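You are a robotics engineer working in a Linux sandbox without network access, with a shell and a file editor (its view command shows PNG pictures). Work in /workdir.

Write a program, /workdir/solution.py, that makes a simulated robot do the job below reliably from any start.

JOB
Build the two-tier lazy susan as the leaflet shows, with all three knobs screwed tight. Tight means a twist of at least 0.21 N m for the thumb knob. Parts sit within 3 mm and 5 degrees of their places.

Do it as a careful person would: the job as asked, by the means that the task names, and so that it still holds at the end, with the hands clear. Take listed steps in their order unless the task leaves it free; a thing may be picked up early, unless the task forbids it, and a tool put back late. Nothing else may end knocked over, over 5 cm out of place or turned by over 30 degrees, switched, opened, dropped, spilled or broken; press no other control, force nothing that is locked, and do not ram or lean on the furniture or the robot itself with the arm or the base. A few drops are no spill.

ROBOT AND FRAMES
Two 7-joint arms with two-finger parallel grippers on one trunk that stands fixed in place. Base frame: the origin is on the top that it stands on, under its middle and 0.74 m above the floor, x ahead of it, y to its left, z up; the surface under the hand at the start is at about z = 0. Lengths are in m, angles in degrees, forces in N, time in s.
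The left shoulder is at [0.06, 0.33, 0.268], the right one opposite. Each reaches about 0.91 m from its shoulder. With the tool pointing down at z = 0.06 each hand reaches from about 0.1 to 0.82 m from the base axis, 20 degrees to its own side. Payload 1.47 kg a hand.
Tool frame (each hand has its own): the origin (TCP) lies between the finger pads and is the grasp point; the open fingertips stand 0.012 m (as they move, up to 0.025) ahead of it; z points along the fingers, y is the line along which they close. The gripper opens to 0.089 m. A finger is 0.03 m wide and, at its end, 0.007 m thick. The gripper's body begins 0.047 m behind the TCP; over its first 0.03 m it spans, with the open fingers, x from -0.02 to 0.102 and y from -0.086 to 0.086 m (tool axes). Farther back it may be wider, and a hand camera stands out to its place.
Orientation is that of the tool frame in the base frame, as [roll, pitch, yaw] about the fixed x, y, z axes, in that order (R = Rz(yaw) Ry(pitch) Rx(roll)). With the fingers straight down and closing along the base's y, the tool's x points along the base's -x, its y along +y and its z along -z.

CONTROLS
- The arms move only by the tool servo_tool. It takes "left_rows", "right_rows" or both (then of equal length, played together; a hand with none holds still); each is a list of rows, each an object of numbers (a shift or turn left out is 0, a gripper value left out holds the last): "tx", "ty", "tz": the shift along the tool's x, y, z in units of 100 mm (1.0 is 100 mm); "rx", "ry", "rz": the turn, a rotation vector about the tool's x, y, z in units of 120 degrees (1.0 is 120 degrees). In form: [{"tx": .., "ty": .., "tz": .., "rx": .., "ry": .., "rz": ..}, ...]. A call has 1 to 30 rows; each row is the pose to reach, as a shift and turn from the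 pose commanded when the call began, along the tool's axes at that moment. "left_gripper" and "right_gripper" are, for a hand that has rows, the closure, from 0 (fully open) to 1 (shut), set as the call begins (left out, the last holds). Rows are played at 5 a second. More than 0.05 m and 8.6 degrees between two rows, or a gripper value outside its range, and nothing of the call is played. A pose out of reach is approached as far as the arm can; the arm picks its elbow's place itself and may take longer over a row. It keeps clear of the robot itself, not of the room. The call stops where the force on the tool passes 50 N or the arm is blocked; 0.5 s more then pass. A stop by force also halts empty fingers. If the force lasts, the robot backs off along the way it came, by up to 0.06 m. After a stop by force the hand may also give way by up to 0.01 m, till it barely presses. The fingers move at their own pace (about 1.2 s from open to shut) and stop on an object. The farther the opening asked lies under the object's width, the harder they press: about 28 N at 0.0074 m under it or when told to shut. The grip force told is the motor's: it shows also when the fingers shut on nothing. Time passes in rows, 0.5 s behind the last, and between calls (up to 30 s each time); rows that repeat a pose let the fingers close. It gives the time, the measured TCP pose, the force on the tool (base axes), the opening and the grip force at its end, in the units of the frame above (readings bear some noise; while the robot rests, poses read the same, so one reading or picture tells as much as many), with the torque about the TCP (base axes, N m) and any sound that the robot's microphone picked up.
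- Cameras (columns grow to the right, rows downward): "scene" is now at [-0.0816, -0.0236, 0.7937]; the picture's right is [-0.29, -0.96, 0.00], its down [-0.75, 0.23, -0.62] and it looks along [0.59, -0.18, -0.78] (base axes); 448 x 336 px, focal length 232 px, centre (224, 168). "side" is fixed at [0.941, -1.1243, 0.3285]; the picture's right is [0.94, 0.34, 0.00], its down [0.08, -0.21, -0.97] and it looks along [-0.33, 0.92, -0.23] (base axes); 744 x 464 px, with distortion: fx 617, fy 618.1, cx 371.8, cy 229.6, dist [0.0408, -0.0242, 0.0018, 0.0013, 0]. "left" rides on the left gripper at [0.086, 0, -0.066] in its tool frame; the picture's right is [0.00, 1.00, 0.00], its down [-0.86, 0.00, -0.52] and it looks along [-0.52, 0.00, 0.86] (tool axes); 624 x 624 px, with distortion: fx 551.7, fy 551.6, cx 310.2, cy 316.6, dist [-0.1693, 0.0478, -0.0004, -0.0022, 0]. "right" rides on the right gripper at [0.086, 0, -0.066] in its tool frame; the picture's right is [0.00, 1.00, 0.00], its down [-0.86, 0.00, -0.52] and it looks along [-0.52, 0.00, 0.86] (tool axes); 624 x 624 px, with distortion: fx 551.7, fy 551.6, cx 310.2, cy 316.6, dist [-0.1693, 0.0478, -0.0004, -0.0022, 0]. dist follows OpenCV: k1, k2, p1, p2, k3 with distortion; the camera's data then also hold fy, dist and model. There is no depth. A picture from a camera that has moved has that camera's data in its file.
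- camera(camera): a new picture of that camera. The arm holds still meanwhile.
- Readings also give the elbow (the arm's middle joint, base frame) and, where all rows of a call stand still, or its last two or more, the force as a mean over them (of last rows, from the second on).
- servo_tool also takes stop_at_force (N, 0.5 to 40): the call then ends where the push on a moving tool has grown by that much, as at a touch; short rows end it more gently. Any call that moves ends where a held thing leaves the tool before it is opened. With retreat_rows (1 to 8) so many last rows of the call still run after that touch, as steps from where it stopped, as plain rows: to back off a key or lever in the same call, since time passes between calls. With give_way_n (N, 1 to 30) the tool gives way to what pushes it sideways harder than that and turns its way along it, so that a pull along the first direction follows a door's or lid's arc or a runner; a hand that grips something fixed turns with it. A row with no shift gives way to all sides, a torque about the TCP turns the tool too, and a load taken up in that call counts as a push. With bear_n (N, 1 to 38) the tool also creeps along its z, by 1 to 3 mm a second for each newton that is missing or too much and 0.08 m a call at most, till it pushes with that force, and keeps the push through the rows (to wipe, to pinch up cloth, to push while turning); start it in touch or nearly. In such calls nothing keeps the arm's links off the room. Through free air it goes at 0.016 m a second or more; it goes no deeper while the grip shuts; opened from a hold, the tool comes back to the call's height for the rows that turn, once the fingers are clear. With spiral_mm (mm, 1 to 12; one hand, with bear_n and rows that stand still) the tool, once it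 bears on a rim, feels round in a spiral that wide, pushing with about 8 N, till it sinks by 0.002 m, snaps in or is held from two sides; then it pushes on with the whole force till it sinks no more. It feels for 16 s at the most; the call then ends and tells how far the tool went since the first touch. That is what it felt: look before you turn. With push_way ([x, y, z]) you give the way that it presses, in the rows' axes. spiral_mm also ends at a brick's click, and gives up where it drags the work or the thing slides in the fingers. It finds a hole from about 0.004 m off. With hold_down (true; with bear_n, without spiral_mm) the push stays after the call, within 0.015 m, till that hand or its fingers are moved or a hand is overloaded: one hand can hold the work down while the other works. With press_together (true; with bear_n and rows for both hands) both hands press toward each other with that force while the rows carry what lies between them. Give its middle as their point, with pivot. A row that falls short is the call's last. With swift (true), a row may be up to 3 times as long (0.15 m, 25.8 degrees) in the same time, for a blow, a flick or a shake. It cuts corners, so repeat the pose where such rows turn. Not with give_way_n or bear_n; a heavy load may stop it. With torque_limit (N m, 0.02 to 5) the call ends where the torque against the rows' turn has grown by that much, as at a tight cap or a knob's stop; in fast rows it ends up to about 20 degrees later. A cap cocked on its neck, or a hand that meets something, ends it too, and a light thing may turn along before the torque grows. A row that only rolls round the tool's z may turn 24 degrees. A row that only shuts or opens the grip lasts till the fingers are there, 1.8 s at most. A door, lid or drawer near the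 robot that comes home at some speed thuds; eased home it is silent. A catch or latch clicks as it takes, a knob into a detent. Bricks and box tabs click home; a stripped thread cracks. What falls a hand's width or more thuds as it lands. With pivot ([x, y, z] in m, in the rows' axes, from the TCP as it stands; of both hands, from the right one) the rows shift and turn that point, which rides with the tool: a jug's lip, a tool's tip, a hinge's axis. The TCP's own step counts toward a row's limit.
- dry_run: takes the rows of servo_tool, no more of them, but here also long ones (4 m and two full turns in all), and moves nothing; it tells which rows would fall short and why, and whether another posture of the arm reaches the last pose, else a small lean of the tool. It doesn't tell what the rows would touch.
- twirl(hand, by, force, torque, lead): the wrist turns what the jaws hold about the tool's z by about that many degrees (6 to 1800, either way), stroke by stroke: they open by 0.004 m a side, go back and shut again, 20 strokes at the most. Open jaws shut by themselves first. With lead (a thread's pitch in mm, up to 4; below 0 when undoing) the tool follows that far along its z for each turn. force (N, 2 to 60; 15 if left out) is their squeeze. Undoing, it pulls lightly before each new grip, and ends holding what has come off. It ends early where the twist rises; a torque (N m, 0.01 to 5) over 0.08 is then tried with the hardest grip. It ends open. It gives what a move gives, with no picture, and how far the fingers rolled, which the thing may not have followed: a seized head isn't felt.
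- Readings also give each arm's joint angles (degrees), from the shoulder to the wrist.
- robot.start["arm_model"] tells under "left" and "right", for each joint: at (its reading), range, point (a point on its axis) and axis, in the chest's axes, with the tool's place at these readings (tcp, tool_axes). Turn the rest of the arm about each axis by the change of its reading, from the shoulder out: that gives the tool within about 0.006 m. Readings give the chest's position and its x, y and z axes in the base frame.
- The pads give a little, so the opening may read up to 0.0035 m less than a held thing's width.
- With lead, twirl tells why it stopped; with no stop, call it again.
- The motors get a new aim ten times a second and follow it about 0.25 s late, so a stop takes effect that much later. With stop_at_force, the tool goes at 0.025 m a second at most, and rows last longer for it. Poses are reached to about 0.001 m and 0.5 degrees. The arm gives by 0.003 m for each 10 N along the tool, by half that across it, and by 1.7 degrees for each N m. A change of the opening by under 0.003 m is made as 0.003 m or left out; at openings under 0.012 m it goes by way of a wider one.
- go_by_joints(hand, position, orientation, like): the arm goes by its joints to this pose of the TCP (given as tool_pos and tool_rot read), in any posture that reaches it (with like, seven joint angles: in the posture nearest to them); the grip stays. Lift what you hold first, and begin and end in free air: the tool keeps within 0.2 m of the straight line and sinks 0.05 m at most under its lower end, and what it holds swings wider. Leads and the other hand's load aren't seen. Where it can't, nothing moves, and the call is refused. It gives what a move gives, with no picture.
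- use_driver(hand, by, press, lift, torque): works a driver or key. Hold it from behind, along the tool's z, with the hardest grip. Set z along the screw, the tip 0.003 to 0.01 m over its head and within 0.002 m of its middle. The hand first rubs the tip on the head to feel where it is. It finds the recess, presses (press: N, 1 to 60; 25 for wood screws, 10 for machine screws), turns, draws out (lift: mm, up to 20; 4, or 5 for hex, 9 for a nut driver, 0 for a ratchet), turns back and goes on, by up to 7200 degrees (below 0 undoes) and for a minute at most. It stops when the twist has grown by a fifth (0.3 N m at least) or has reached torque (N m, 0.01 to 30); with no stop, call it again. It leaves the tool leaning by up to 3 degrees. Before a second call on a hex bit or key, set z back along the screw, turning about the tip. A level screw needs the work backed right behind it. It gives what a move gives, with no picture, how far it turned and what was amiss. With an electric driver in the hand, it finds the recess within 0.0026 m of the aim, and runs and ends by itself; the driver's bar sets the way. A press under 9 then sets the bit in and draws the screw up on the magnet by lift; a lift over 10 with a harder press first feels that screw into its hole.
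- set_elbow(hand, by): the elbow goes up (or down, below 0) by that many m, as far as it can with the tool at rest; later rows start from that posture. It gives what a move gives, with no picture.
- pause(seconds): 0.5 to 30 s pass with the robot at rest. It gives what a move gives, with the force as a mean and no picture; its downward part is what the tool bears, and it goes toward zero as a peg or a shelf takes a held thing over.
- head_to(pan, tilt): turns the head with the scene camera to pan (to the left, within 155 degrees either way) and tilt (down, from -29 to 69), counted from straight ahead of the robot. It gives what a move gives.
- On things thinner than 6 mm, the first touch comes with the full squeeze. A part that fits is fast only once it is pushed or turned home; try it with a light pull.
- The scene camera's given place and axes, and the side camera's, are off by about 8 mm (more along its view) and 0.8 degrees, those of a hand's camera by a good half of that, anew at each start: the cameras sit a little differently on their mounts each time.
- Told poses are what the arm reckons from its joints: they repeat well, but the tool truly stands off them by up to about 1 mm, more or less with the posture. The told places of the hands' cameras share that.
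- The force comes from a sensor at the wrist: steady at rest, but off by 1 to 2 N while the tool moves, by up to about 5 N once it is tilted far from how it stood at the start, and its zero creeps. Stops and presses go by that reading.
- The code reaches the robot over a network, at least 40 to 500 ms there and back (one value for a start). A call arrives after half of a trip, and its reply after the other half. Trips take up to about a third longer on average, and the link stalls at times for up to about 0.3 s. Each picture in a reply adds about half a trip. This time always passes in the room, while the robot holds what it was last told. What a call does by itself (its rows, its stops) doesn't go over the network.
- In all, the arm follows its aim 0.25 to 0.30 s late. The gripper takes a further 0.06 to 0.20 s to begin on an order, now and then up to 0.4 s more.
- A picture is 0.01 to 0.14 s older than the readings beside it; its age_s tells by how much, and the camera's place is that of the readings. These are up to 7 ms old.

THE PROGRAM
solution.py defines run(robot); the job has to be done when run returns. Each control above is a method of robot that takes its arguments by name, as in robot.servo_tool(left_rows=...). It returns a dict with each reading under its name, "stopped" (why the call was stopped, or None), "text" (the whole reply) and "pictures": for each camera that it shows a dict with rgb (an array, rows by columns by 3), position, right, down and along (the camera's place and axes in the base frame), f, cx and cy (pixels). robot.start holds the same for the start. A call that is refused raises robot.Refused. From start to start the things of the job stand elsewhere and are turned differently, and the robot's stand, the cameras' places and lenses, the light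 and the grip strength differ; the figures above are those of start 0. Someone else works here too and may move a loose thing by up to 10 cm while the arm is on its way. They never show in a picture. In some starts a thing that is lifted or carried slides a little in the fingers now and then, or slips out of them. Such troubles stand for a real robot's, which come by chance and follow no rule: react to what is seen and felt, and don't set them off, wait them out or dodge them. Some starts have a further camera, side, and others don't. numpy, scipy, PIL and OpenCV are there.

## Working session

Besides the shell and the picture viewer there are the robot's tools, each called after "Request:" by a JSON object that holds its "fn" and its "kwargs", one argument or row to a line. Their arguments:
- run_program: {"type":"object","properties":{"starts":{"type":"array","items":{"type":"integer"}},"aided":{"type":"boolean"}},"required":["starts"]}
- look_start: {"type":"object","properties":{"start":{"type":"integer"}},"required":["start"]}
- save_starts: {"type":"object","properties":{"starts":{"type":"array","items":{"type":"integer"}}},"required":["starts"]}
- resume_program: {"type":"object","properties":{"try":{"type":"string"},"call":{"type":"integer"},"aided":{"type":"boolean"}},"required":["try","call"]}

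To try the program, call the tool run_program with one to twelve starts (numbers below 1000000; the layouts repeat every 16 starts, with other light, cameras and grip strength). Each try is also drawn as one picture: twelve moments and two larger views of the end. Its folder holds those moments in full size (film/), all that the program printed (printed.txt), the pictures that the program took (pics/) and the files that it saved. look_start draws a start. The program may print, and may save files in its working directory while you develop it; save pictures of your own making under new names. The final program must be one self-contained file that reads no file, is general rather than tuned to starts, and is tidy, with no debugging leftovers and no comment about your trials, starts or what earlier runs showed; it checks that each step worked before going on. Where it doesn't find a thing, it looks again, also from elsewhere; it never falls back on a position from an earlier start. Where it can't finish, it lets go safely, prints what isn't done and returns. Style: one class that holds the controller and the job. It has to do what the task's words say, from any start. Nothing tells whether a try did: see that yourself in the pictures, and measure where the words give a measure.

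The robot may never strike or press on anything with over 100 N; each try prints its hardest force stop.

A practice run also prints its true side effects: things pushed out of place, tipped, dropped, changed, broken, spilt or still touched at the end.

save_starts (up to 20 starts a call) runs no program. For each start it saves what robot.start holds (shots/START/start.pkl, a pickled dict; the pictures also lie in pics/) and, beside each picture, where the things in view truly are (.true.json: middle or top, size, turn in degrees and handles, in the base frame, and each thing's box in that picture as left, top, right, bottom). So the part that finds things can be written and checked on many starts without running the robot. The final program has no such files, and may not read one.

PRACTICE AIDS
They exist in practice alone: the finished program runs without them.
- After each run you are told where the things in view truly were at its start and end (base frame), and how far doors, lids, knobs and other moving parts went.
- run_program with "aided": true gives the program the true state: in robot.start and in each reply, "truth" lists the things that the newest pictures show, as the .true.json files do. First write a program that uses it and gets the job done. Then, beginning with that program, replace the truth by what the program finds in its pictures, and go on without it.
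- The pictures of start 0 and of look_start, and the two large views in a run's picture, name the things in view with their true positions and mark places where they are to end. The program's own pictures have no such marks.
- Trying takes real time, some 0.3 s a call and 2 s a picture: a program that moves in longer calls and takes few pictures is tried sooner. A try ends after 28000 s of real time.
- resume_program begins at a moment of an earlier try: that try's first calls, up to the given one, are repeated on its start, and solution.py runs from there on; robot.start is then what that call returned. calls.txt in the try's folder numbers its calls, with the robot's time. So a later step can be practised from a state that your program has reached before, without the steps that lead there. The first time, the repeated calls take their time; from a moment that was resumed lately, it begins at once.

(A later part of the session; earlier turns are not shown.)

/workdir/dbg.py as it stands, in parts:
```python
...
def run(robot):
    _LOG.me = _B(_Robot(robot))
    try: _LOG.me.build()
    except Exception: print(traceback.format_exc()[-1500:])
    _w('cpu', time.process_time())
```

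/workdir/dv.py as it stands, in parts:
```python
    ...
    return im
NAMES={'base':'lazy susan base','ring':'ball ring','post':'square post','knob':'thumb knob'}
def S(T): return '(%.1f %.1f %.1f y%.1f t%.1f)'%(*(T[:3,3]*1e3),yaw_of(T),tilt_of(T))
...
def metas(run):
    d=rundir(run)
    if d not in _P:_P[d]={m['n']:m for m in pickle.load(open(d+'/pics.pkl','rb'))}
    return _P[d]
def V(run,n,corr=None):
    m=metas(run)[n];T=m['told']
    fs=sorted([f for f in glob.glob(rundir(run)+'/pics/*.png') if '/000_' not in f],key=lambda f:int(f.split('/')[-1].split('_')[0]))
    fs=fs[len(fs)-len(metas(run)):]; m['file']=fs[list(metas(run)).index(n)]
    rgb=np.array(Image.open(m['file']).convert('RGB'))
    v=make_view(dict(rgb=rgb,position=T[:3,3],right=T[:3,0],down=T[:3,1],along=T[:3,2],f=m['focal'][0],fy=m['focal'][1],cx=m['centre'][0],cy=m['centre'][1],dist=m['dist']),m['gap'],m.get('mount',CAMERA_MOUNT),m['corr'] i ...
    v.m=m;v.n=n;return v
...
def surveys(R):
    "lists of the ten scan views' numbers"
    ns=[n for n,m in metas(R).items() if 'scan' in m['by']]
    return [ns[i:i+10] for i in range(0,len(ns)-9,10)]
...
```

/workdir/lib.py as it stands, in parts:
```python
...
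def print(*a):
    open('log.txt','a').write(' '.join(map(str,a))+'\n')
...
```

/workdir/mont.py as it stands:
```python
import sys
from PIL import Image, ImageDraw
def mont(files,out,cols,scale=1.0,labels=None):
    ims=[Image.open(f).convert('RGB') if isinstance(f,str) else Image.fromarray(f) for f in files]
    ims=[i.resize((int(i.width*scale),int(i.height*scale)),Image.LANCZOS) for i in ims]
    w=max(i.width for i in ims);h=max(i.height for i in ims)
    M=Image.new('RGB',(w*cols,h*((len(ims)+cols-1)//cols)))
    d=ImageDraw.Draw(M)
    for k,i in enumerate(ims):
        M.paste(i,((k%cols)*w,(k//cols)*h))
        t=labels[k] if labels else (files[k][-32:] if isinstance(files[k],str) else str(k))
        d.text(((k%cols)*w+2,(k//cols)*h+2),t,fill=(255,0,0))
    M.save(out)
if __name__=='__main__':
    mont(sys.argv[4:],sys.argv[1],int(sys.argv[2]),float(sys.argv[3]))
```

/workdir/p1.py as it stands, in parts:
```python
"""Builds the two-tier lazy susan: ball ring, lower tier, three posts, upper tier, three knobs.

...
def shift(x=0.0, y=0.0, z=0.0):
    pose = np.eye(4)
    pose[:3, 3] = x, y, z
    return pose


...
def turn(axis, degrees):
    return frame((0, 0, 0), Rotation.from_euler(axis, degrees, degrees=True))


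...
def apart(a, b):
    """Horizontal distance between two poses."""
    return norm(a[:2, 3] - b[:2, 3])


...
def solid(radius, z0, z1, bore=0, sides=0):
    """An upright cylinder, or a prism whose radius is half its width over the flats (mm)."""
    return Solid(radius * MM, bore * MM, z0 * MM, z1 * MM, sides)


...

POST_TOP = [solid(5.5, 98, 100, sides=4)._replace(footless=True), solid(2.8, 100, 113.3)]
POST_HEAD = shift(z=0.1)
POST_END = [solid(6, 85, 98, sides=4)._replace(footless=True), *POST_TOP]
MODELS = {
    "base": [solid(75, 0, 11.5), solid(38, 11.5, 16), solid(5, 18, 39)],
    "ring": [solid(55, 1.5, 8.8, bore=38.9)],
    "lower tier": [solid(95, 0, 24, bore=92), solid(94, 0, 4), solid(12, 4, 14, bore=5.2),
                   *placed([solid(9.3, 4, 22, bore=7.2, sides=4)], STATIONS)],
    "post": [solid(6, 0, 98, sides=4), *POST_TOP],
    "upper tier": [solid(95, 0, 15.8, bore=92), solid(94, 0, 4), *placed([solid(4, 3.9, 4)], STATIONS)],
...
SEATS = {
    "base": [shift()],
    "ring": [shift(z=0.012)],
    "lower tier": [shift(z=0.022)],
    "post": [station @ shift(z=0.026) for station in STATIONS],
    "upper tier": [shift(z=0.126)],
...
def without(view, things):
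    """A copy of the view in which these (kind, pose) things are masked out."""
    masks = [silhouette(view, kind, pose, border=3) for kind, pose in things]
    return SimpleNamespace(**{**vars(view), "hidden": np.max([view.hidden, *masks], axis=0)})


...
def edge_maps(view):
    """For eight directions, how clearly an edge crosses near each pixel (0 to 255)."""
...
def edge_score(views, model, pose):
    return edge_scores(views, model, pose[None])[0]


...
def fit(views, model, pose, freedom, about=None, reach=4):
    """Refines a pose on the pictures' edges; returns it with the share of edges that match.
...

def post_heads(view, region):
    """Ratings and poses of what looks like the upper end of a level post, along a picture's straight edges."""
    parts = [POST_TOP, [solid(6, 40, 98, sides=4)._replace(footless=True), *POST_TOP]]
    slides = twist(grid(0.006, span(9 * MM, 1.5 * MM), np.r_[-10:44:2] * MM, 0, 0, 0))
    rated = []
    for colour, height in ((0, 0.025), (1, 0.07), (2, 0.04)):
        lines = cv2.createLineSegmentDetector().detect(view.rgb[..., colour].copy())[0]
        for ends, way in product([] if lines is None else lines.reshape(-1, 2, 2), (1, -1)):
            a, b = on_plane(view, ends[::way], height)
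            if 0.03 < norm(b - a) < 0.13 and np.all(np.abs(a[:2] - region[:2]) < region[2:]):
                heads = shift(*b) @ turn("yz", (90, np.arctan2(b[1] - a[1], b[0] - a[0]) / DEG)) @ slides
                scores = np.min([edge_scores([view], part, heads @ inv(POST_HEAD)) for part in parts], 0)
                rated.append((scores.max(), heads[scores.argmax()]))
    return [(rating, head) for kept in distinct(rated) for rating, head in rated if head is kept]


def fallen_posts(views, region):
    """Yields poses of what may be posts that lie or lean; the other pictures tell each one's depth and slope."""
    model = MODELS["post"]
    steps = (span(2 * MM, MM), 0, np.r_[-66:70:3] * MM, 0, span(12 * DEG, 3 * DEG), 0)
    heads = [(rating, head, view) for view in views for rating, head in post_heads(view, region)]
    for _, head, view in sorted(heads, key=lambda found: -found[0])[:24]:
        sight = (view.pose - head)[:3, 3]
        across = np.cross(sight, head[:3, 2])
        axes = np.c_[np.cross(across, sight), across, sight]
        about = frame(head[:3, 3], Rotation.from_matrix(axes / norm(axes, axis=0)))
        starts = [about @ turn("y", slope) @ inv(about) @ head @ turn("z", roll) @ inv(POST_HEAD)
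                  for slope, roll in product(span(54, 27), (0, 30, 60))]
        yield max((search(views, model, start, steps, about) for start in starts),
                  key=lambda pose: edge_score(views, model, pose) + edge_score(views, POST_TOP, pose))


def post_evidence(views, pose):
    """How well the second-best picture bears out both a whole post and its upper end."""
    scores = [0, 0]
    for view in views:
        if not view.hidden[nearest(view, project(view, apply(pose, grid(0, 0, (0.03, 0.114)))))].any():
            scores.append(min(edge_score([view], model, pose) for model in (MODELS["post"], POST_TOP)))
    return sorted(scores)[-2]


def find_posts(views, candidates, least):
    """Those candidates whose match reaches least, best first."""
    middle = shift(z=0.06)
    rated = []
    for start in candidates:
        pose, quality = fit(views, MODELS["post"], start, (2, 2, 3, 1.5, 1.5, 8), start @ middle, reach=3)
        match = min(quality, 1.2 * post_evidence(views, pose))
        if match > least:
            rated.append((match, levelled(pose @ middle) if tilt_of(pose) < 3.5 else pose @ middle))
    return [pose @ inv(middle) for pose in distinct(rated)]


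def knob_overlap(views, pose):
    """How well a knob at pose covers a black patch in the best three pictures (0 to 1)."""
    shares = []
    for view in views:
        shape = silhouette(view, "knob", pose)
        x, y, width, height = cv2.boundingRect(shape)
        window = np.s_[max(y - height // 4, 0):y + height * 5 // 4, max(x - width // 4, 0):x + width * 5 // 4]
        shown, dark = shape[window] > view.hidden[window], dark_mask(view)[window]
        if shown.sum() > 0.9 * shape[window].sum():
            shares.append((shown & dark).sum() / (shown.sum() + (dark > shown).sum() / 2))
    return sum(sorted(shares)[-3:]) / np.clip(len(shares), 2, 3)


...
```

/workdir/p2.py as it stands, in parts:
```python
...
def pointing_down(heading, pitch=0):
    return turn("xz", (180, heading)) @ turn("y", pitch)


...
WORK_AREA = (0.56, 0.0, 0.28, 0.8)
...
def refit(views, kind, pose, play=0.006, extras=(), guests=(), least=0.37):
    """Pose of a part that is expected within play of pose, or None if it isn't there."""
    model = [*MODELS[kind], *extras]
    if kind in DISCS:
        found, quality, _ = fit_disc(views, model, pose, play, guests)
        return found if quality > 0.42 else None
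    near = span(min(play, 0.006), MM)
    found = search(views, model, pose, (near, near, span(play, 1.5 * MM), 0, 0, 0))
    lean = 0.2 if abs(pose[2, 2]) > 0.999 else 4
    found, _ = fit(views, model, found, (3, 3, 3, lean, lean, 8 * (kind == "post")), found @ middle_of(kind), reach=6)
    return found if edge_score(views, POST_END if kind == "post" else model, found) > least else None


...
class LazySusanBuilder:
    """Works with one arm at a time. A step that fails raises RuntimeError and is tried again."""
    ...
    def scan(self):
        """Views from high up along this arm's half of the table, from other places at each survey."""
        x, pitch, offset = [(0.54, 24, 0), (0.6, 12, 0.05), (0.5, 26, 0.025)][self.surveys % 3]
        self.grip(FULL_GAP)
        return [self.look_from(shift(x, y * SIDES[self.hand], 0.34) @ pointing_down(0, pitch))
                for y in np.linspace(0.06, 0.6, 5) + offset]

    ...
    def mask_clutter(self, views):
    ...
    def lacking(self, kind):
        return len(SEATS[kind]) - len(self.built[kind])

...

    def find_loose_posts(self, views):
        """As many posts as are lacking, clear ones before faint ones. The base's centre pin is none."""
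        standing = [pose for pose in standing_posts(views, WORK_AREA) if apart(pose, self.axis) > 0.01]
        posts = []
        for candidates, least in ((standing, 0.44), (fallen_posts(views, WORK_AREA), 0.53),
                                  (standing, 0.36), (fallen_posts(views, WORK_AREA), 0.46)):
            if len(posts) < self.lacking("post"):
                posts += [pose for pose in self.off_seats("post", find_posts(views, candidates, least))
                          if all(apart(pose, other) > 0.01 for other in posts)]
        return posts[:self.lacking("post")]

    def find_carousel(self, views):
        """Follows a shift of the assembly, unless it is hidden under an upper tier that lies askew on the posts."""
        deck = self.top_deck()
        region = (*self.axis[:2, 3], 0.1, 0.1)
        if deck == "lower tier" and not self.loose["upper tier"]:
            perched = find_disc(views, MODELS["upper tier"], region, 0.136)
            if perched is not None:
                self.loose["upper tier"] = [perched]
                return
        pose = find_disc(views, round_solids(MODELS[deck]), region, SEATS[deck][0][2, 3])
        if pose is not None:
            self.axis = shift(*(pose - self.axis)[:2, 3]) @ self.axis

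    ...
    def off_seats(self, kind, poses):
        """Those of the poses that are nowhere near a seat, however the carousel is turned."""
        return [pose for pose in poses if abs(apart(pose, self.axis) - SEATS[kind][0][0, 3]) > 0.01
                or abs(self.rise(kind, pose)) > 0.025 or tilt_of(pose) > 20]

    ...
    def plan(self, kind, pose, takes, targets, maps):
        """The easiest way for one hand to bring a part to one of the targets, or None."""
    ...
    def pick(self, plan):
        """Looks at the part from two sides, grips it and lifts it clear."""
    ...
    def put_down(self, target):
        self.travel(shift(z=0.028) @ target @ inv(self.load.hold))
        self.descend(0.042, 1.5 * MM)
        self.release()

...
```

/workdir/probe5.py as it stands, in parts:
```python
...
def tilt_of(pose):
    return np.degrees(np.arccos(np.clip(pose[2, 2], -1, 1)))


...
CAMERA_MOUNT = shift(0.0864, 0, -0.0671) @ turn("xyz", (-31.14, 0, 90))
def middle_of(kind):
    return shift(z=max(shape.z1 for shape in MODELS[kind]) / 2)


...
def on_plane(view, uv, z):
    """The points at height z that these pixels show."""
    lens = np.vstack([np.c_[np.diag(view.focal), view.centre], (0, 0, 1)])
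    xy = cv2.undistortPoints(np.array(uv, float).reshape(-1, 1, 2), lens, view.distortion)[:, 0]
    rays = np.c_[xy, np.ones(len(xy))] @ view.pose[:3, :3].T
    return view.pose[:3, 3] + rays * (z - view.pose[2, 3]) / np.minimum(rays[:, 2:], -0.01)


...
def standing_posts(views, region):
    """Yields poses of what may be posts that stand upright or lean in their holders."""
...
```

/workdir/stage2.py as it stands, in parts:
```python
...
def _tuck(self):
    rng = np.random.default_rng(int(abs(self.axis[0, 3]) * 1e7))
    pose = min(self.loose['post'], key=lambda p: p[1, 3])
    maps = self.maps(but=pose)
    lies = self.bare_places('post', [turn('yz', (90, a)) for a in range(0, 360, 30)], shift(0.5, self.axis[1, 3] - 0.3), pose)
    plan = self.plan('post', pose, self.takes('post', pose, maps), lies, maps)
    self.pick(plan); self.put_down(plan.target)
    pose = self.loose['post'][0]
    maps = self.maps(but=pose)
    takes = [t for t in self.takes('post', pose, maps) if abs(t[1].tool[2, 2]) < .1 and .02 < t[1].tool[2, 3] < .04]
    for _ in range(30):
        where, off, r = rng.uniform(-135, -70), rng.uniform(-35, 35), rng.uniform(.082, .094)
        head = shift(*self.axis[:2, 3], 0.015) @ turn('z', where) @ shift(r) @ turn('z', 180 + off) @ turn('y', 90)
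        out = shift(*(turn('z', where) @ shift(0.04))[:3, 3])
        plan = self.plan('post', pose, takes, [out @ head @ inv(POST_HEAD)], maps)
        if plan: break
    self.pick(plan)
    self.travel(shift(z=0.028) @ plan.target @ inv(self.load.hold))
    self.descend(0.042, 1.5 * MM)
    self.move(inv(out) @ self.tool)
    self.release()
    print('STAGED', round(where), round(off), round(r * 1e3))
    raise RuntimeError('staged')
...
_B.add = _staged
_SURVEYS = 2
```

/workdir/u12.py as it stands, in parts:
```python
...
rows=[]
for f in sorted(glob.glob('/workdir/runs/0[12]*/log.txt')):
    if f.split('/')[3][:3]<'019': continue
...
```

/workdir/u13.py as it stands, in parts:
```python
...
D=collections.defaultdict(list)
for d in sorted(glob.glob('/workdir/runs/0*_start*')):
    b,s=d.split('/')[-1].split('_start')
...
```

View /tmp/a.png

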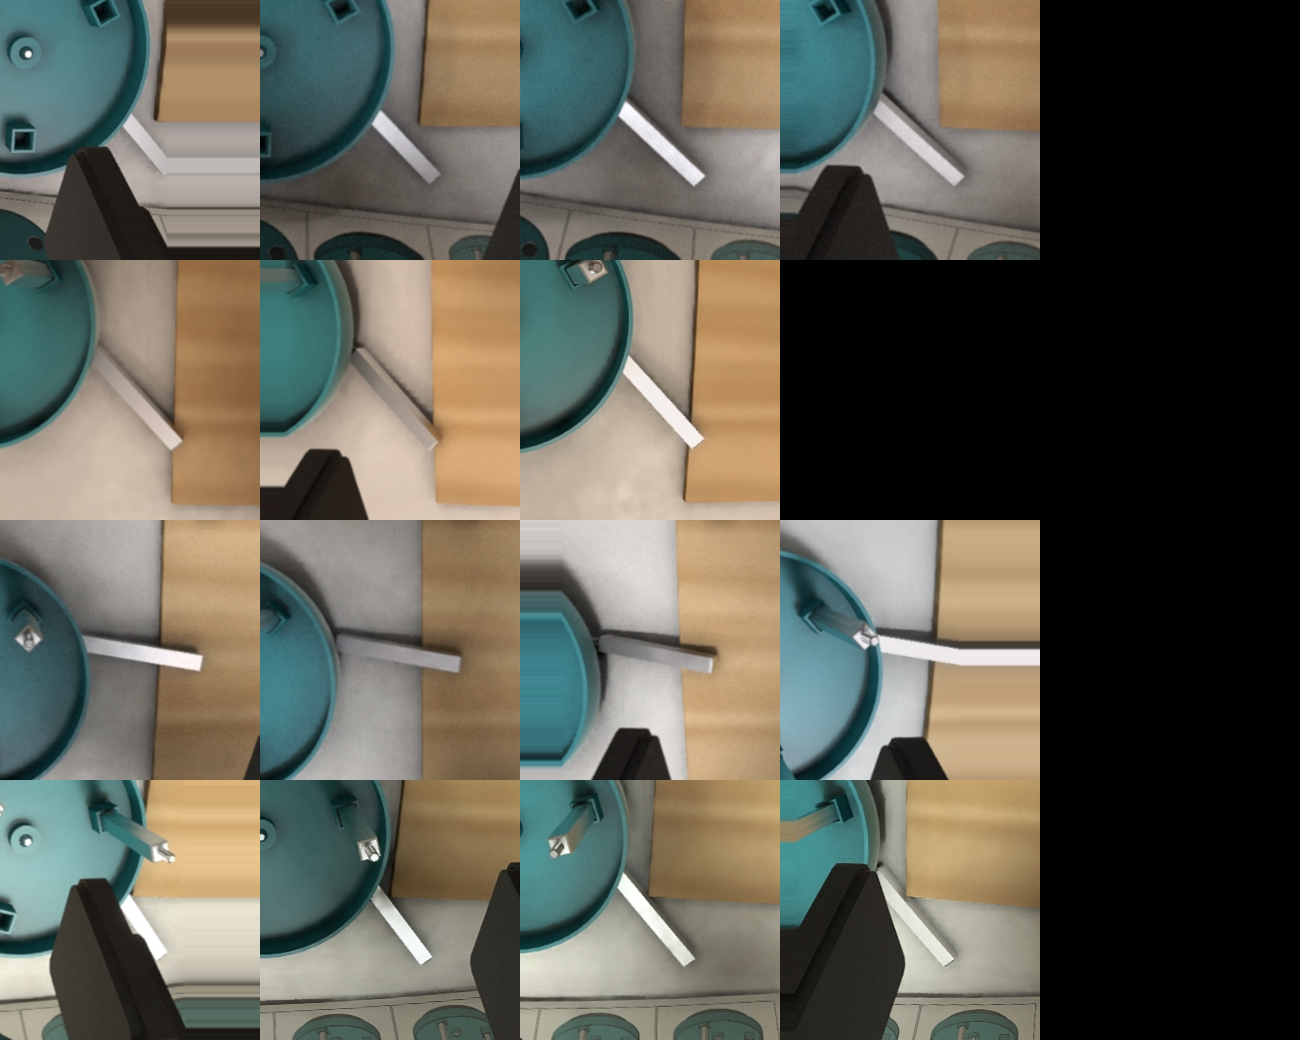

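```bash
cd /workdir && python - <<'E'
s=open('p1.py').read()
def rep(a,b):
    global s
    assert s.count(a)==1,a
    s=s.replace(a,b)
rep('''POST_TOP = [solid(5.5, 98, 100, sides=4)._replace(footless=True), solid(2.8, 100, 113.3)]
''','''POST_SHAFT = solid(6, 0, 98, sides=4)
POST_TOP = [solid(5.5, 98, 100, sides=4)._replace(footless=True), solid(2.8, 100, 113.3)]
UPTURNED_FOOT = [solid(6, 86, 98, sides=4)._replace(footless=True)]
''')
rep('''    "post": [solid(6, 0, 98, sides=4), *POST_TOP],''','''    "post": [POST_SHAFT, *POST_TOP],''')
rep('''def post_heads(view, region):''','''def post_heads(view, region, top):''')
rep('''    parts = [POST_TOP, [solid(6, 40, 98, sides=4)._replace(footless=True), *POST_TOP]]''','''    parts = [top, [POST_SHAFT._replace(z0=0.04, footless=True), *top]]''')
rep('''def fallen_posts(views, region):''','''def fallen_posts(views, region, top=POST_TOP):''')
rep('''    model = MODELS["post"]
    steps =''','''    model = [POST_SHAFT, *top]
    steps =''')
rep("post_heads(view, region)]","post_heads(view, region, top)]")
rep("edge_score(views, model, pose) + edge_score(views, POST_TOP, pose))","edge_score(views, model, pose) + edge_score(views, top, pose))")
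rep("def post_evidence(views, pose):","def post_evidence(views, pose, top):")
rep('''for model in (MODELS["post"], POST_TOP)))''','''for model in ([POST_SHAFT, *top], top)))''')
rep("def find_posts(views, candidates, least):","def find_posts(views, candidates, least, top=POST_TOP):")
rep('''        pose, quality = fit(views, MODELS["post"], start, (2, 2, 3, 1.5, 1.5, 8), start @ middle, reach=3)
        match = min(quality, 1.2 * post_evidence(views, pose))''','''        pose, quality = fit(views, [POST_SHAFT, *top], start, (2, 2, 3, 1.5, 1.5, 8), start @ middle, reach=3)
        match = min(quality, 1.2 * post_evidence(views, pose, top))''')
rep('''def knob_overlap(views, pose):''','''def tucked_posts(views, tier):
    """Posts that lie with their studs hidden under the lower tier; they are found by their feet."""
    views = [without(view, [("lower tier", tier)]) for view in views]
    candidates = fallen_posts(views, (*tier[:2, 3], 0.13, 0.13), UPTURNED_FOOT)
    posts = [pose @ shift(z=0.098) @ turn("x", 180) for pose in find_posts(views, candidates, 0.46, UPTURNED_FOOT)]
    return [pose for pose in posts if apart(pose @ POST_HEAD, tier) < 0.11 and (pose @ POST_HEAD)[2, 3] < tier[2, 3]]


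def knob_overlap(views, pose):''')
open('p1.py','w').write(s)
E
cat > u17.py <<'E'
from dv import *
import sys,os,p1
from multiprocessing import Pool
def job(a):
    R,ns=a
    vs=[V(R,n) for n in ns]; m=metas(R)[ns[-1]]
    if not m['built']['lower tier']: return ''
    b=LazySusanBuilder.__new__(LazySusanBuilder); b.leaflet=m['leaflet']; b.mask_clutter(vs)
    for v in vs: edge_maps(v)
    tier=m['axis']@SEATS['lower tier'][0]
    T={tuple(np.round(np.array(t['centre'])*1e3)) for n in ns for t in metas(R)[n]['truth'] if t['name']=='square post' and t['centre'][2]<.05}
    t=time.process_time()
    views=[without(v,[('lower tier',tier)]) for v in vs]
    out=[]
    for start in fallen_posts(views,(*tier[:2,3],.13,.13),UPTURNED_FOOT):
        pose,q=fit(views,[POST_SHAFT,*UPTURNED_FOOT],start,(2,2,3,1.5,1.5,8),start@shift(z=.06),reach=3)
        e=1.2*post_evidence(views,pose,UPTURNED_FOOT); p=pose@shift(z=.098)@turn('x',180); h=p@POST_HEAD
        if apart(h,tier)<.115 and h[2,3]<.03: out.append((round(min(q,e),2),round(q,2),S(p@shift(z=.057)),'r%.0f z%.0f'%(apart(h,tier)*1e3,h[2,3]*1e3)))
    out.sort(reverse=True)
    return '%s %d %.0fs truth %s\n   '%(R,ns[0],time.process_time()-t,[tuple(map(int,x)) for x in T])+'\n   '.join(' '.join(map(str,o)) for o in out[:3])+'\n'
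runs=sys.argv[1:]
jobs=[(R,ns) for R in runs for ns in surveys(R)[1:]]
with Pool(2) as P:
    for r in P.imap(job,jobs): print(r,end='',flush=True)
E
timeout 570 python u17.py 039_start2 039_start6 039_start13 039_start3
```

```text
039_start2 235 20s truth [(463, -171, 11)]
   0.81 0.81 (463.0 -169.8 13.5 y69.7 t84.7) r81 z17
   0.81 0.81 (462.8 -169.8 13.0 y64.2 t84.4) r81 z17
   0.62 0.62 (462.0 -172.1 16.4 y54.7 t76.1) r85 z27
039_start2 270 22s truth [(463, -171, 11)]
   0.73 0.73 (463.1 -169.9 13.9 y72.7 t84.3) r83 z18
   0.73 0.73 (462.7 -169.7 11.7 y47.1 t86.8) r82 z14
   0.67 0.67 (463.2 -170.5 15.5 y66.0 t81.9) r83 z22
039_start6 170 16s truth [(512, -35, 10)]
   0.77 0.77 (513.1 -34.6 13.6 y-84.8 t93.4) r90 z11
   0.77 0.77 (513.1 -34.5 13.3 y-99.2 t95.3) r90 z9
   0.77 0.77 (512.8 -34.5 12.8 y-98.7 t95.7) r90 z9
039_start6 255 16s truth [(512, -35, 10)]
   0.79 0.81 (512.3 -34.4 13.4 y-94.8 t96.0) r90 z9
   0.79 0.81 (512.3 -34.4 13.0 y-92.9 t95.9) r90 z9
   0.79 0.81 (512.3 -34.3 13.1 y-92.2 t95.7) r90 z9
039_start6 323 19s truth [(512, -35, 10)]
   0.78 0.78 (512.9 -34.0 13.7 y-87.2 t93.7) r89 z11
   0.77 0.8 (512.5 -34.2 13.3 y-99.3 t95.6) r90 z9
   0.77 0.78 (512.3 -34.4 12.7 y-98.1 t95.5) r90 z9
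039_start13 168 16s truth [(511, -151, 12)]
   0.73 0.78 (511.7 -149.9 15.5 y-91.1 t95.7) r92 z11
   0.72 0.78 (512.2 -149.8 16.7 y-92.0 t95.6) r92 z12
   0.72 0.78 (511.8 -149.8 15.9 y-92.8 t95.7) r92 z12
039_start13 265 18s truth [(511, -151, 12)]
   0.74 0.75 (512.2 -149.4 25.3 y169.6 t90.0) r91 z25
   0.46 0.53 (517.4 -127.9 -20.7 y-97.2 t129.0) r79 z-48
   0.0 0.52 (471.5 -97.5 -2.2 y62.6 t100.6) r87 z-10
039_start13 298 20s truth [(511, -151, 12)]
   0.72 0.72 (513.5 -148.6 25.9 y110.6 t87.0) r91 z28
   0.69 0.69 (511.5 -149.2 17.5 y-121.4 t95.8) r91 z13
   0.07 0.38 (415.9 -88.3 -14.3 y-23.3 t69.7) r103 z1
039_start3 172 17s truth [(404, -165, 6)]
   0.73 0.73 (405.3 -162.8 6.1 y-133.0 t92.4) r88 z4
   0.72 0.72 (406.1 -162.6 7.2 y-143.2 t92.6) r87 z5
   0.67 0.67 (405.6 -164.1 10.6 y20.4 t85.0) r89 z14
039_start3 270 18s truth [(404, -165, 6)]
   0.79 0.79 (405.5 -163.0 7.9 y132.4 t90.2) r88 z8
   0.79 0.79 (405.3 -163.0 7.3 y130.5 t90.1) r88 z7
   0.77 0.77 (404.8 -163.3 7.0 y122.3 t89.8) r89 z7
039_start3 305 17s truth [(404, -165, 6)]
   0.82 0.82 (404.7 -163.2 6.6 y121.7 t89.8) r89 z7
   0.82 0.82 (404.7 -163.1 6.6 y123.5 t89.9) r89 z7
   0.82 0.82 (404.4 -163.8 7.8 y75.4 t87.4) r90 z10
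```

```bash
cd /workdir && timeout 570 python u17.py 038_start108 038_start133 038_start118 038_start38 038_start67 038_start83
```

```text
038_start108 174 16s truth [(673, -197, 7)]
   
038_start108 241 17s truth [(673, -197, 7)]
   0.0 0.46 (527.9 -33.6 -25.6 y-154.7 t155.2) r92 z-65
   0.0 0.42 (430.2 107.2 -3.9 y30.6 t56.6) r97 z20
   0.0 0.3 (491.1 -55.7 13.4 y-165.2 t78.0) r110 z22
038_start108 324 18s truth [(415, -135, 15)]
   0.0 0.27 (534.4 -24.4 -24.9 y-135.4 t149.0) r89 z-62
038_start133 148 13s truth [(592, -228, 15)]
   0.0 0.45 (656.8 54.4 40.9 y30.2 t140.2) r113 z8
038_start133 266 14s truth [(594, -269, 15)]
   0.24 0.36 (561.0 66.2 7.0 y-4.0 t83.9) r112 z12
   0.0 0.88 (576.5 -82.7 34.6 y-78.3 t131.9) r56 z6
   0.0 0.43 (669.9 -117.7 -4.6 y-153.6 t57.4) r98 z19
038_start133 452 16s truth []
   0.0 0.51 (531.1 -47.6 64.0 y4.3 t150.5) r102 z27
038_start38 203 14s truth []
   0.27 0.27 (630.5 163.8 -8.0 y136.0 t68.8) r110 z8
   0.0 0.59 (556.9 10.4 -18.9 y7.5 t144.8) r57 z-54
   0.0 0.36 (627.7 14.1 -5.1 y-151.0 t56.1) r100 z19
```

```bash
cd /workdir && cat > u18.py <<'E'
from dv import *
R='039_start2'
for ns in surveys(R):
    vs=[V(R,n) for n in ns]; m=metas(R)[ns[-1]]
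    b=LazySusanBuilder.__new__(LazySusanBuilder); b.leaflet=m['leaflet']; b.mask_clutter(vs)
    if ns[0]<100: continue
    out=[]
    for start in standing_posts(vs,WORK_AREA):
        pose,q=fit(vs,MODELS['post'],start,(2,2,3,1.5,1.5,8),start@shift(z=.06),reach=3)
        out.append((round(min(q,1.2*post_evidence(vs,pose,POST_TOP)),2),round(q,2),S(pose)))
    print(ns[0],sorted(out,reverse=True)[:4])
    if ns[0]==235: Image.fromarray(np.hstack([cv2.resize(v.rgb,(400,400)) for v in vs if v.pose[1,3]<0][1:4])).save('/tmp/a.png')
E
timeout 500 python u18.py
```

```text
235 [(np.float64(0.15), 0.53, '(565.7 -17.2 4.5 y60.2 t11.2)'), (0.0, 0.5, '(551.3 -754.7 6.7 y60.5 t13.6)'), (0.0, 0.5, '(510.0 -743.7 9.1 y14.4 t14.1)'), (0.0, 0.43, '(395.1 585.2 7.0 y103.2 t13.7)')]
270 [(np.float64(0.58), 0.6, '(718.0 -301.5 11.0 y-1.3 t0.2)'), (np.float64(0.57), 0.64, '(714.6 -236.1 11.1 y-1.1 t0.4)'), (0.0, 0.77, '(438.8 523.0 3.6 y58.7 t1.3)'), (0.0, 0.47, '(355.0 673.1 5.1 y66.9 t10.6)')]
```

View /tmp/a.png

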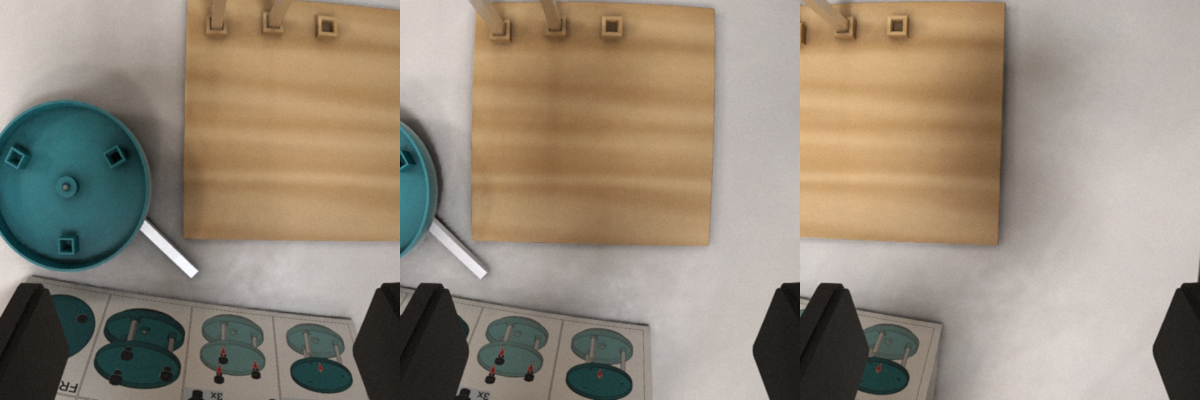

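```bash
cd /workdir && cat > u19.py <<'E'
from dv import *
import os,re
v=V('039_start2',270)
for x,pitch in ((.54,24),(.6,12),(.5,26),(.52,30),(.55,26),(.62,13),(.53,31)):
    v.pose=shift(x,0,.34)@pointing_down(0,pitch)@CAMERA_MOUNT
    print(x,pitch,'far at post top %.3f, at table %.3f, near %.3f'%(on_plane(v,[(312,4)],.123)[0,0],on_plane(v,[(312,4)],.01)[0,0],on_plane(v,[(312,620)],.01)[0,0]))
for d in sorted(glob.glob('/workdir/runs/0*')):
    R=os.path.basename(d)
    if R<'022' or R>'039' or not os.path.exists(d+'/pics.pkl') or not os.path.exists(d+'/log.txt'): continue
    try: M=metas(R)
    except Exception: continue
    keys=list(M); k=0
    for ns in surveys(R):
        if keys.index(ns[-1])+1>=len(keys) or 'survey' not in M[ns[0]]['by']: continue
        after=M[keys[keys.index(ns[-1])+1]]
        if 'scan' in after['by'] or after['load']: continue
        T={}
        for n in ns:
            for t in M[n]['truth'] or []: T[(t['name'],tuple(np.round(t['centre'],2)))]=t
        for (name,c),t in T.items():
            kind={'square post':'post','thumb knob':'knob'}.get(name)
            if not kind or np.hypot(*(np.array(c[:2])-after['axis'][:2,3]))<.08: continue
            if all(norm((p@middle_of(kind))[:3,3]-t['centre'])>.015 for p in after['loose'][kind]):
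                print(R,ns[0],'pitch %.0f'%(180-tilt_of(M[ns[2]]['told']@inv(CAMERA_MOUNT))),'missed',kind,np.array(t['centre'])*1e3,t['tilt'])
E
python u19.py
```

```text
0.54 24 far at post top 0.730, at table 0.780, near 0.267
0.6 12 far at post top 0.733, at table 0.757, near 0.190
0.5 26 far at post top 0.700, at table 0.755, near 0.245
0.52 30 far at post top 0.743, at table 0.808, near 0.299
0.55 26 far at post top 0.750, at table 0.805, near 0.295
0.62 13 far at post top 0.758, at table 0.783, near 0.224
0.53 31 far at post top 0.760, at table 0.827, near 0.317
022_start84 174 pitch 12 missed post [ 531. -153.   46.] 42
022_start84 227 pitch 26 missed post [ 531. -153.   46.] 42
022_start84 337 pitch 12 missed post [ 531. -165.   41.] 61
022_start84 375 pitch 26 missed post [ 531. -165.   41.] 61
022_start84 415 pitch 24 missed post [ 531. -165.   41.] 61
022_start84 446 pitch 12 missed post [ 531. -165.   41.] 61
```

```bash
cd /workdir && python - <<'E'
def edit(path,pairs):
    s=open(path).read()
    for a,b in pairs:
        assert s.count(a)==1,a
        s=s.replace(a,b)
    open(path,'w').write(s)
edit('p1.py',[('find_posts(views, candidates, 0.46, UPTURNED_FOOT)','find_posts(views, candidates, 0.55, UPTURNED_FOOT)'),
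('(pose @ POST_HEAD)[2, 3] < tier[2, 3]]','(pose @ POST_HEAD)[2, 3] < 0.035]')])
s=open('p2.py').read()
a=s.index('    def find_loose_posts('); b=s.index('    def find_carousel(')
edit('p2.py',[(s[a:b],'''    def post_sightings(self, views):
        """Yields lists of posts, clear ones before faint ones. The base's centre pin is none."""
        standing = [pose for pose in standing_posts(views, WORK_AREA) if apart(pose, self.axis) > 0.01]
        yield find_posts(views, standing, 0.44)
        fallen = list(fallen_posts(views, WORK_AREA))
        yield find_posts(views, fallen, 0.53)
        yield tucked_posts(views, self.axis @ SEATS["lower tier"][0])
        yield find_posts(views, standing, 0.36)
        yield find_posts(views, fallen, 0.46)

    def find_loose_posts(self, views):
        """As many posts as are lacking, if the views show them."""
        posts = []
        for sighted in self.post_sightings(views):
            posts += [pose for pose in self.off_seats("post", sighted)
                      if all(apart(pose, other) > 0.01 for other in posts)]
            if len(posts) >= self.lacking("post"):
                break
        return posts[:self.lacking("post")]

'''),
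('[(0.54, 24, 0), (0.6, 12, 0.05), (0.5, 26, 0.025)]','[(0.55, 25, 0), (0.61, 13, 0.05), (0.52, 31, 0.025)]'),
('''    return found if edge_score(views, POST_END if kind == "post" else model, found) > least else None
''','''    telling = POST_END if kind == "post" and tilt_of(found) < 60 else model
    return found if edge_score(views, telling, found) > least else None
''')])
edit('stage2.py',[('_SURVEYS = 2','_SURVEYS = 6'),("    self.pick(plan); self.put_down(plan.target)\n","    if not plan: raise SystemError('no way')\n    self.pick(plan); self.put_down(plan.target)\n")])
s=open('dbg.py').read().replace("traceback.format_exc()[-1500:]","traceback.format_exc()[-400:]"); open('dbg.py','w').write(s)
E
awk 'length>120' p1.py p2.py; cat p1.py p2.py dbg.py stage2.py > solution.py && python -c "import solution"
```

```text
(no output)
```

Request:
{"fn": "run_program", "kwargs": {
  "starts": [2,6,13,3,5],
  "aided": true
}}

```text
start 2: the program ran to its end; ended at 536 s after 204 calls; force stops 0; side effects: none; picture: runs/040_start2/film.png
truly, at the start (base frame, m): lazy susan base middle [0.53, -0.067, 0.021], turned -8.0 degrees; ball ring middle [0.67, 0.141, 0.014], turned 96.0 degrees; lower tier middle [0.547, -0.409, 0.021], turned 175.0 degrees; square post middle [0.715, -0.236, 0.066], turned 89.0 degrees; square post middle [0.719, -0.301, 0.066], turned 89.0 degrees; square post middle [0.717, -0.366, 0.066], turned 89.0 degrees; upper tier middle [0.529, 0.255, 0.017], turned 61.0 degrees; thumb knob middle [0.687, 0.263, 0.024], turned -84.0 degrees; thumb knob middle [0.694, 0.361, 0.024], turned 12.0 degrees; thumb knob middle [0.558, 0.077, 0.024], turned 164.0 degrees; lower tier board middle [0.607, -0.344, 0.011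], turned 89.0 degrees; upper tier board middle [0.577, 0.217, 0.005], turned 96.0 degrees; lazy susan leaflet middle [0.29, -0.193, 0.133], turned 82.0 degrees; small yellow t-shirt middle [0.352, 0.511, 0.032], its own corners (two of the hem, then the upper outer ends) [[0.431, 0.515, 0.001], [0.359, 0.507, 0.001], [0.303, 0.609, 0.001], [0.407, 0.434, 0.001]], the middle of its top edge [0.268, 0.534, 0.005], 21% lying open
truly, at the end (base frame, m): lazy susan base middle [0.53, -0.067, 0.021], turned -8.0 degrees; ball ring middle [0.53, -0.068, 0.017], turned 81.0 degrees; lower tier middle [0.53, -0.067, 0.034], turned -166.0 degrees; square post middle [0.715, -0.236, 0.066], turned 89.0 degrees; square post middle [0.719, -0.301, 0.066], turned 89.0 degrees; square post middle [0.717, -0.366, 0.066], turned 89.0 degrees; upper tier middle [0.529, 0.255, 0.017], turned 61.0 degrees; thumb knob middle [0.687, 0.263, 0.024], turned -84.0 degrees; thumb knob middle [0.694, 0.361, 0.024], turned 12.0 degrees; thumb knob middle [0.539, 0.12, 0.024], turned 134.0 degrees; lazy susan leaflet middle [0.29, -0.193, 0.133], turned 82.0 degrees; lower tier board middle [0.607, -0.344, 0.011], turned 89.0 degrees; upper tier board middle [0.577, 0.217, 0.005], turned 96.0 degrees; small yellow t-shirt middle [0.352, 0.511, 0.032], its own corners (two of the hem, then the upper outer ends) [[0.431, 0.515, 0.001], [0.359, 0.507, 0.001], [0.303, 0.609, 0.001], [0.407, 0.434, 0.001]], the middle of its top edge [0.268, 0.534, 0.005], 21% lying open
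129 Setback: a move was cut short: stopped in row 19 (right hand): the held thing left the tool; the commanded pose is now the measured one
204 teps and self.attempt(*steps[0][1:]):
                    ~~~~~~~~~~~~^^^^^^^^^^^^^^^
  File "solution.py", line 1781, in attempt
    step(*arguments)
    ~~~~^^^^^^^^^^^^
  File "solution.py", line 1913, in _staged
    _tuck(self)
    ~~~~~^^^^^^
  File "solution.py", line 1892, in _tuck
    if not plan: raise SystemError('no way')
                 ^^^^^^^^^^^^^^^^^^^^^^^^^^^
SystemError: no way

start 6: the program ran to its end; ended at 1060 s after 464 calls; force stops 0; side effects: none; picture: runs/040_start6/film.png
truly, at the start (base frame, m): lazy susan base middle [0.567, 0.082, 0.021], turned -76.0 degrees; ball ring middle [0.624, 0.285, 0.014], turned 90.0 degrees; lower tier middle [0.516, -0.234, 0.021], turned 109.0 degrees; square post middle [0.667, -0.108, 0.066], turned 89.0 degrees; square post middle [0.67, -0.173, 0.066], turned 89.0 degrees; square post middle [0.668, -0.238, 0.066], turned 89.0 degrees; upper tier middle [0.495, 0.412, 0.017], turned 55.0 degrees; thumb knob middle [0.653, 0.405, 0.024], turned -90.0 degrees; thumb knob middle [0.679, 0.47, 0.024], turned 1.0 degrees; thumb knob middle [0.424, 0.246, 0.024], turned -172.0 degrees; upper tier board middle [0.538, 0.37, 0.005], turned 90.0 degrees; small yellow t-shirt middle [0.302, 0.661, 0.032], its own corners (two of the hem, then the upper outer ends) [[0.381, 0.665, 0.001], [0.309, 0.657, 0.001], [0.253, 0.759, 0.001], [0.357, 0.584, 0.001]], the middle of its top edge [0.218, 0.684, 0.005], 21% lying open
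truly, at the end (base frame, m): lazy susan base middle [0.567, 0.082, 0.021], turned -76.0 degrees; ball ring middle [0.567, 0.082, 0.017], turned 75.0 degrees; lower tier middle [0.567, 0.081, 0.034], turned -119.0 degrees; square post middle [0.625, 0.05, 0.083], turned 150.0 degrees; square post middle [0.51, 0.047, 0.083], turned 121.0 degrees; square post middle [0.565, 0.147, 0.083], turned -88.0 degrees; upper tier middle [0.495, 0.412, 0.017], turned 55.0 degrees; thumb knob middle [0.653, 0.405, 0.024], turned -90.0 degrees; thumb knob middle [0.679, 0.47, 0.024], turned 1.0 degrees; thumb knob middle [0.424, 0.246, 0.024], turned -172.0 degrees; lower tier board middle [0.559, -0.215, 0.011], turned 89.0 degrees; upper tier board middle [0.538, 0.37, 0.005], turned 90.0 degrees; lazy susan leaflet middle [0.216, -0.003, 0.133], turned 72.0 degrees
115 Setback: a move was cut short: stopped in row 18 (right hand): the held thing left the tool; the commanded pose is now the measured one
177 Setback: a move was cut short: stopped in row 15 (left hand): the held thing left the tool; the commanded pose is now the measured one
293 STAGED -131 23 91
293 Setback: staged
464  and self.attempt(*steps[0][1:]):
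                    ~~~~~~~~~~~~^^^^^^^^^^^^^^^
  File "solution.py", line 1781, in attempt
    step(*arguments)
    ~~~~^^^^^^^^^^^^
  File "solution.py", line 1914, in _staged
    if kind == 'upper tier' or self.surveys > _SURVEYS: raise SystemError('enough')
                                                        ^^^^^^^^^^^^^^^^^^^^^^^^^^^
SystemError: enough

start 13: the program ran to its end; ended at 712 s after 317 calls; force stops 0; side effects: none; picture: runs/040_start13/film.png
truly, at the start (base frame, m): lazy susan base middle [0.493, -0.019, 0.021], turned -60.0 degrees; ball ring middle [0.61, 0.175, 0.014], turned 90.0 degrees; lower tier middle [0.419, -0.388, 0.021], turned -62.0 degrees; square post middle [0.63, -0.21, 0.066], turned 90.0 degrees; square post middle [0.635, -0.275, 0.066], turned 90.0 degrees; square post middle [0.635, -0.34, 0.066], turned 90.0 degrees; upper tier middle [0.482, 0.303, 0.017], turned 55.0 degrees; thumb knob middle [0.662, 0.292, 0.024], turned -128.0 degrees; thumb knob middle [0.717, 0.391, 0.015], turned -167.0 degrees; thumb knob middle [0.495, 0.148, 0.024], turned -90.0 degrees; lazy susan leaflet middle [0.223, -0.002, 0.133], turned 87.0 degrees; upper tier board middle [0.525, 0.26, 0.005], turned 90.0 degrees
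truly, at the end (base frame, m): lazy susan base middle [0.493, -0.019, 0.021], turned -60.0 degrees; ball ring middle [0.492, -0.02, 0.017], turned 61.0 degrees; lower tier middle [0.493, -0.019, 0.034], turned -60.0 degrees; square post middle [0.436, 0.014, 0.083], turned 150.0 degrees; square post middle [0.55, 0.014, 0.083], turned 120.0 degrees; square post middle [0.493, -0.085, 0.083], turned 179.0 degrees; upper tier middle [0.482, 0.303, 0.017], turned 55.0 degrees; thumb knob middle [0.662, 0.292, 0.024], turned -128.0 degrees; thumb knob middle [0.717, 0.391, 0.015], turned -167.0 degrees; thumb knob middle [0.495, 0.148, 0.024], turned -90.0 degrees; lazy susan leaflet middle [0.223, -0.002, 0.133], turned 87.0 degrees; upper tier board middle [0.525, 0.26, 0.005], turned 90.0 degrees; lower tier board middle [0.525, -0.32, 0.011], turned 90.0 degrees; small yellow t-shirt middle [0.302, 0.561, 0.032], its own corners (two of the hem, then the upper outer ends) [[0.381, 0.565, 0.001], [0.309, 0.557, 0.001], [0.253, 0.659, 0.001], [0.357, 0.484, 0.001]], the middle of its top edge [0.218, 0.584, 0.005], 21% lying open
165 STAGED -72 -26 91
165 Setback: staged
317  and self.attempt(*steps[0][1:]):
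                    ~~~~~~~~~~~~^^^^^^^^^^^^^^^
  File "solution.py", line 1781, in attempt
    step(*arguments)
    ~~~~^^^^^^^^^^^^
  File "solution.py", line 1914, in _staged
    if kind == 'upper tier' or self.surveys > _SURVEYS: raise SystemError('enough')
                                                        ^^^^^^^^^^^^^^^^^^^^^^^^^^^
SystemError: enough

start 3: the program ran to its end; ended at 794 s after 347 calls; force stops 0; side effects: none; picture: runs/040_start3/film.png
truly, at the start (base frame, m): lazy susan base middle [0.478, -0.058, 0.021], turned -89.0 degrees; ball ring middle [0.61, 0.175, 0.014], turned 90.0 degrees; lower tier middle [0.501, -0.387, 0.021], turned 156.0 degrees; square post middle [0.664, -0.216, 0.066], turned 86.0 degrees; square post middle [0.664, -0.281, 0.066], turned 86.0 degrees; square post middle [0.66, -0.346, 0.066], turned 86.0 degrees; upper tier middle [0.482, 0.303, 0.017], turned 55.0 degrees; thumb knob middle [0.64, 0.295, 0.024], turned -90.0 degrees; thumb knob middle [0.662, 0.393, 0.024], turned 149.0 degrees; thumb knob middle [0.627, 0.009, 0.015], turned 112.0 degrees; upper tier board middle [0.525, 0.26, 0.005], turned 90.0 degrees; lazy susan leaflet middle [0.22, -0.074, 0.133], turned 93.0 degrees
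truly, at the end (base frame, m): lazy susan base middle [0.478, -0.058, 0.021], turned -89.0 degrees; ball ring middle [0.478, -0.059, 0.017], turned 60.0 degrees; lower tier middle [0.478, -0.058, 0.034], turned -134.0 degrees; square post middle [0.415, -0.077, 0.083], turned 106.0 degrees; square post middle [0.526, -0.103, 0.083], turned 136.0 degrees; square post middle [0.494, 0.007, 0.083], turned -103.0 degrees; upper tier middle [0.482, 0.303, 0.017], turned 55.0 degrees; thumb knob middle [0.64, 0.295, 0.024], turned -90.0 degrees; thumb knob middle [0.662, 0.393, 0.024], turned 149.0 degrees; thumb knob middle [0.627, 0.009, 0.015], turned 112.0 degrees; lazy susan leaflet middle [0.22, -0.074, 0.133], turned 93.0 degrees; lower tier board middle [0.551, -0.319, 0.011], turned 86.0 degrees; small yellow t-shirt middle [0.302, 0.561, 0.032], its own corners (two of the hem, then the upper outer ends) [[0.381, 0.565, 0.001], [0.309, 0.557, 0.001], [0.253, 0.659, 0.001], [0.357, 0.484, 0.001]], the middle of its top edge [0.218, 0.584, 0.005], 21% lying open; upper tier board middle [0.525, 0.26, 0.005], turned 90.0 degrees
167 STAGED -88 -22 84
167 Setback: staged
347  and self.attempt(*steps[0][1:]):
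                    ~~~~~~~~~~~~^^^^^^^^^^^^^^^
  File "solution.py", line 1781, in attempt
    step(*arguments)
    ~~~~^^^^^^^^^^^^
  File "solution.py", line 1914, in _staged
    if kind == 'upper tier' or self.surveys > _SURVEYS: raise SystemError('enough')
                                                        ^^^^^^^^^^^^^^^^^^^^^^^^^^^
SystemError: enough

start 5: the program ran to its end; ended at 1300 s after 556 calls; force stops 0; side effects: none; picture: runs/040_start5/film.png
truly, at the start (base frame, m): lazy susan base middle [0.624, -0.041, 0.021], turned -81.0 degrees; ball ring middle [0.647, 0.14, 0.014], turned 93.0 degrees; lower tier middle [0.545, -0.404, 0.021], turned -157.0 degrees; square post middle [0.694, -0.216, 0.066], turned 92.0 degrees; square post middle [0.701, -0.28, 0.066], turned 92.0 degrees; square post middle [0.703, -0.345, 0.066], turned 92.0 degrees; upper tier middle [0.512, 0.26, 0.017], turned 58.0 degrees; thumb knob middle [0.689, 0.275, 0.024], turned 166.0 degrees; thumb knob middle [0.689, 0.335, 0.024], turned 120.0 degrees; thumb knob middle [0.477, 0.096, 0.024], turned -92.0 degrees; lazy susan leaflet middle [0.258, -0.118, 0.133], turned 90.0 degrees; upper tier board middle [0.557, 0.22, 0.005], turned 93.0 degrees; lower tier board middle [0.593, -0.329, 0.011], turned 92.0 degrees
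truly, at the end (base frame, m): lazy susan base middle [0.624, -0.041, 0.021], turned -81.0 degrees; ball ring middle [0.625, -0.041, 0.017], turned 94.0 degrees; lower tier middle [0.624, -0.041, 0.034], turned 94.0 degrees; square post middle [0.661, -0.095, 0.083], turned 124.0 degrees; square post middle [0.652, 0.019, 0.083], turned -116.0 degrees; square post middle [0.558, -0.046, 0.083], turned -174.0 degrees; upper tier middle [0.512, 0.26, 0.017], turned 58.0 degrees; thumb knob middle [0.689, 0.275, 0.024], turned 166.0 degrees; thumb knob middle [0.689, 0.335, 0.024], turned 120.0 degrees; thumb knob middle [0.477, 0.096, 0.024], turned -92.0 degrees; upper tier board middle [0.557, 0.22, 0.005], turned 93.0 degrees; small yellow t-shirt middle [0.352, 0.511, 0.032], its own corners (two of the hem, then the upper outer ends) [[0.431, 0.515, 0.001], [0.359, 0.507, 0.001], [0.303, 0.609, 0.001], [0.407, 0.434, 0.001]], the middle of its top edge [0.268, 0.534, 0.005], 21% lying open; lower tier board middle [0.593, -0.329, 0.011], turned 92.0 degrees; lazy susan leaflet middle [0.258, -0.118, 0.133], turned 90.0 degrees
150 Setback: the post isn't where it was
219 Setback: a post has left its place
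320 Setback: the post can't be brought to its place
456 Setback: a move was cut short: stopped in row 6 (right hand): the held thing left the tool; the commanded pose is now the measured one
556  and self.attempt(*steps[0][1:]):
                    ~~~~~~~~~~~~^^^^^^^^^^^^^^^
  File "solution.py", line 1781, in attempt
    step(*arguments)
    ~~~~^^^^^^^^^^^^
  File "solution.py", line 1914, in _staged
    if kind == 'upper tier' or self.surveys > _SURVEYS: raise SystemError('enough')
                                                        ^^^^^^^^^^^^^^^^^^^^^^^^^^^
SystemError: enough
```

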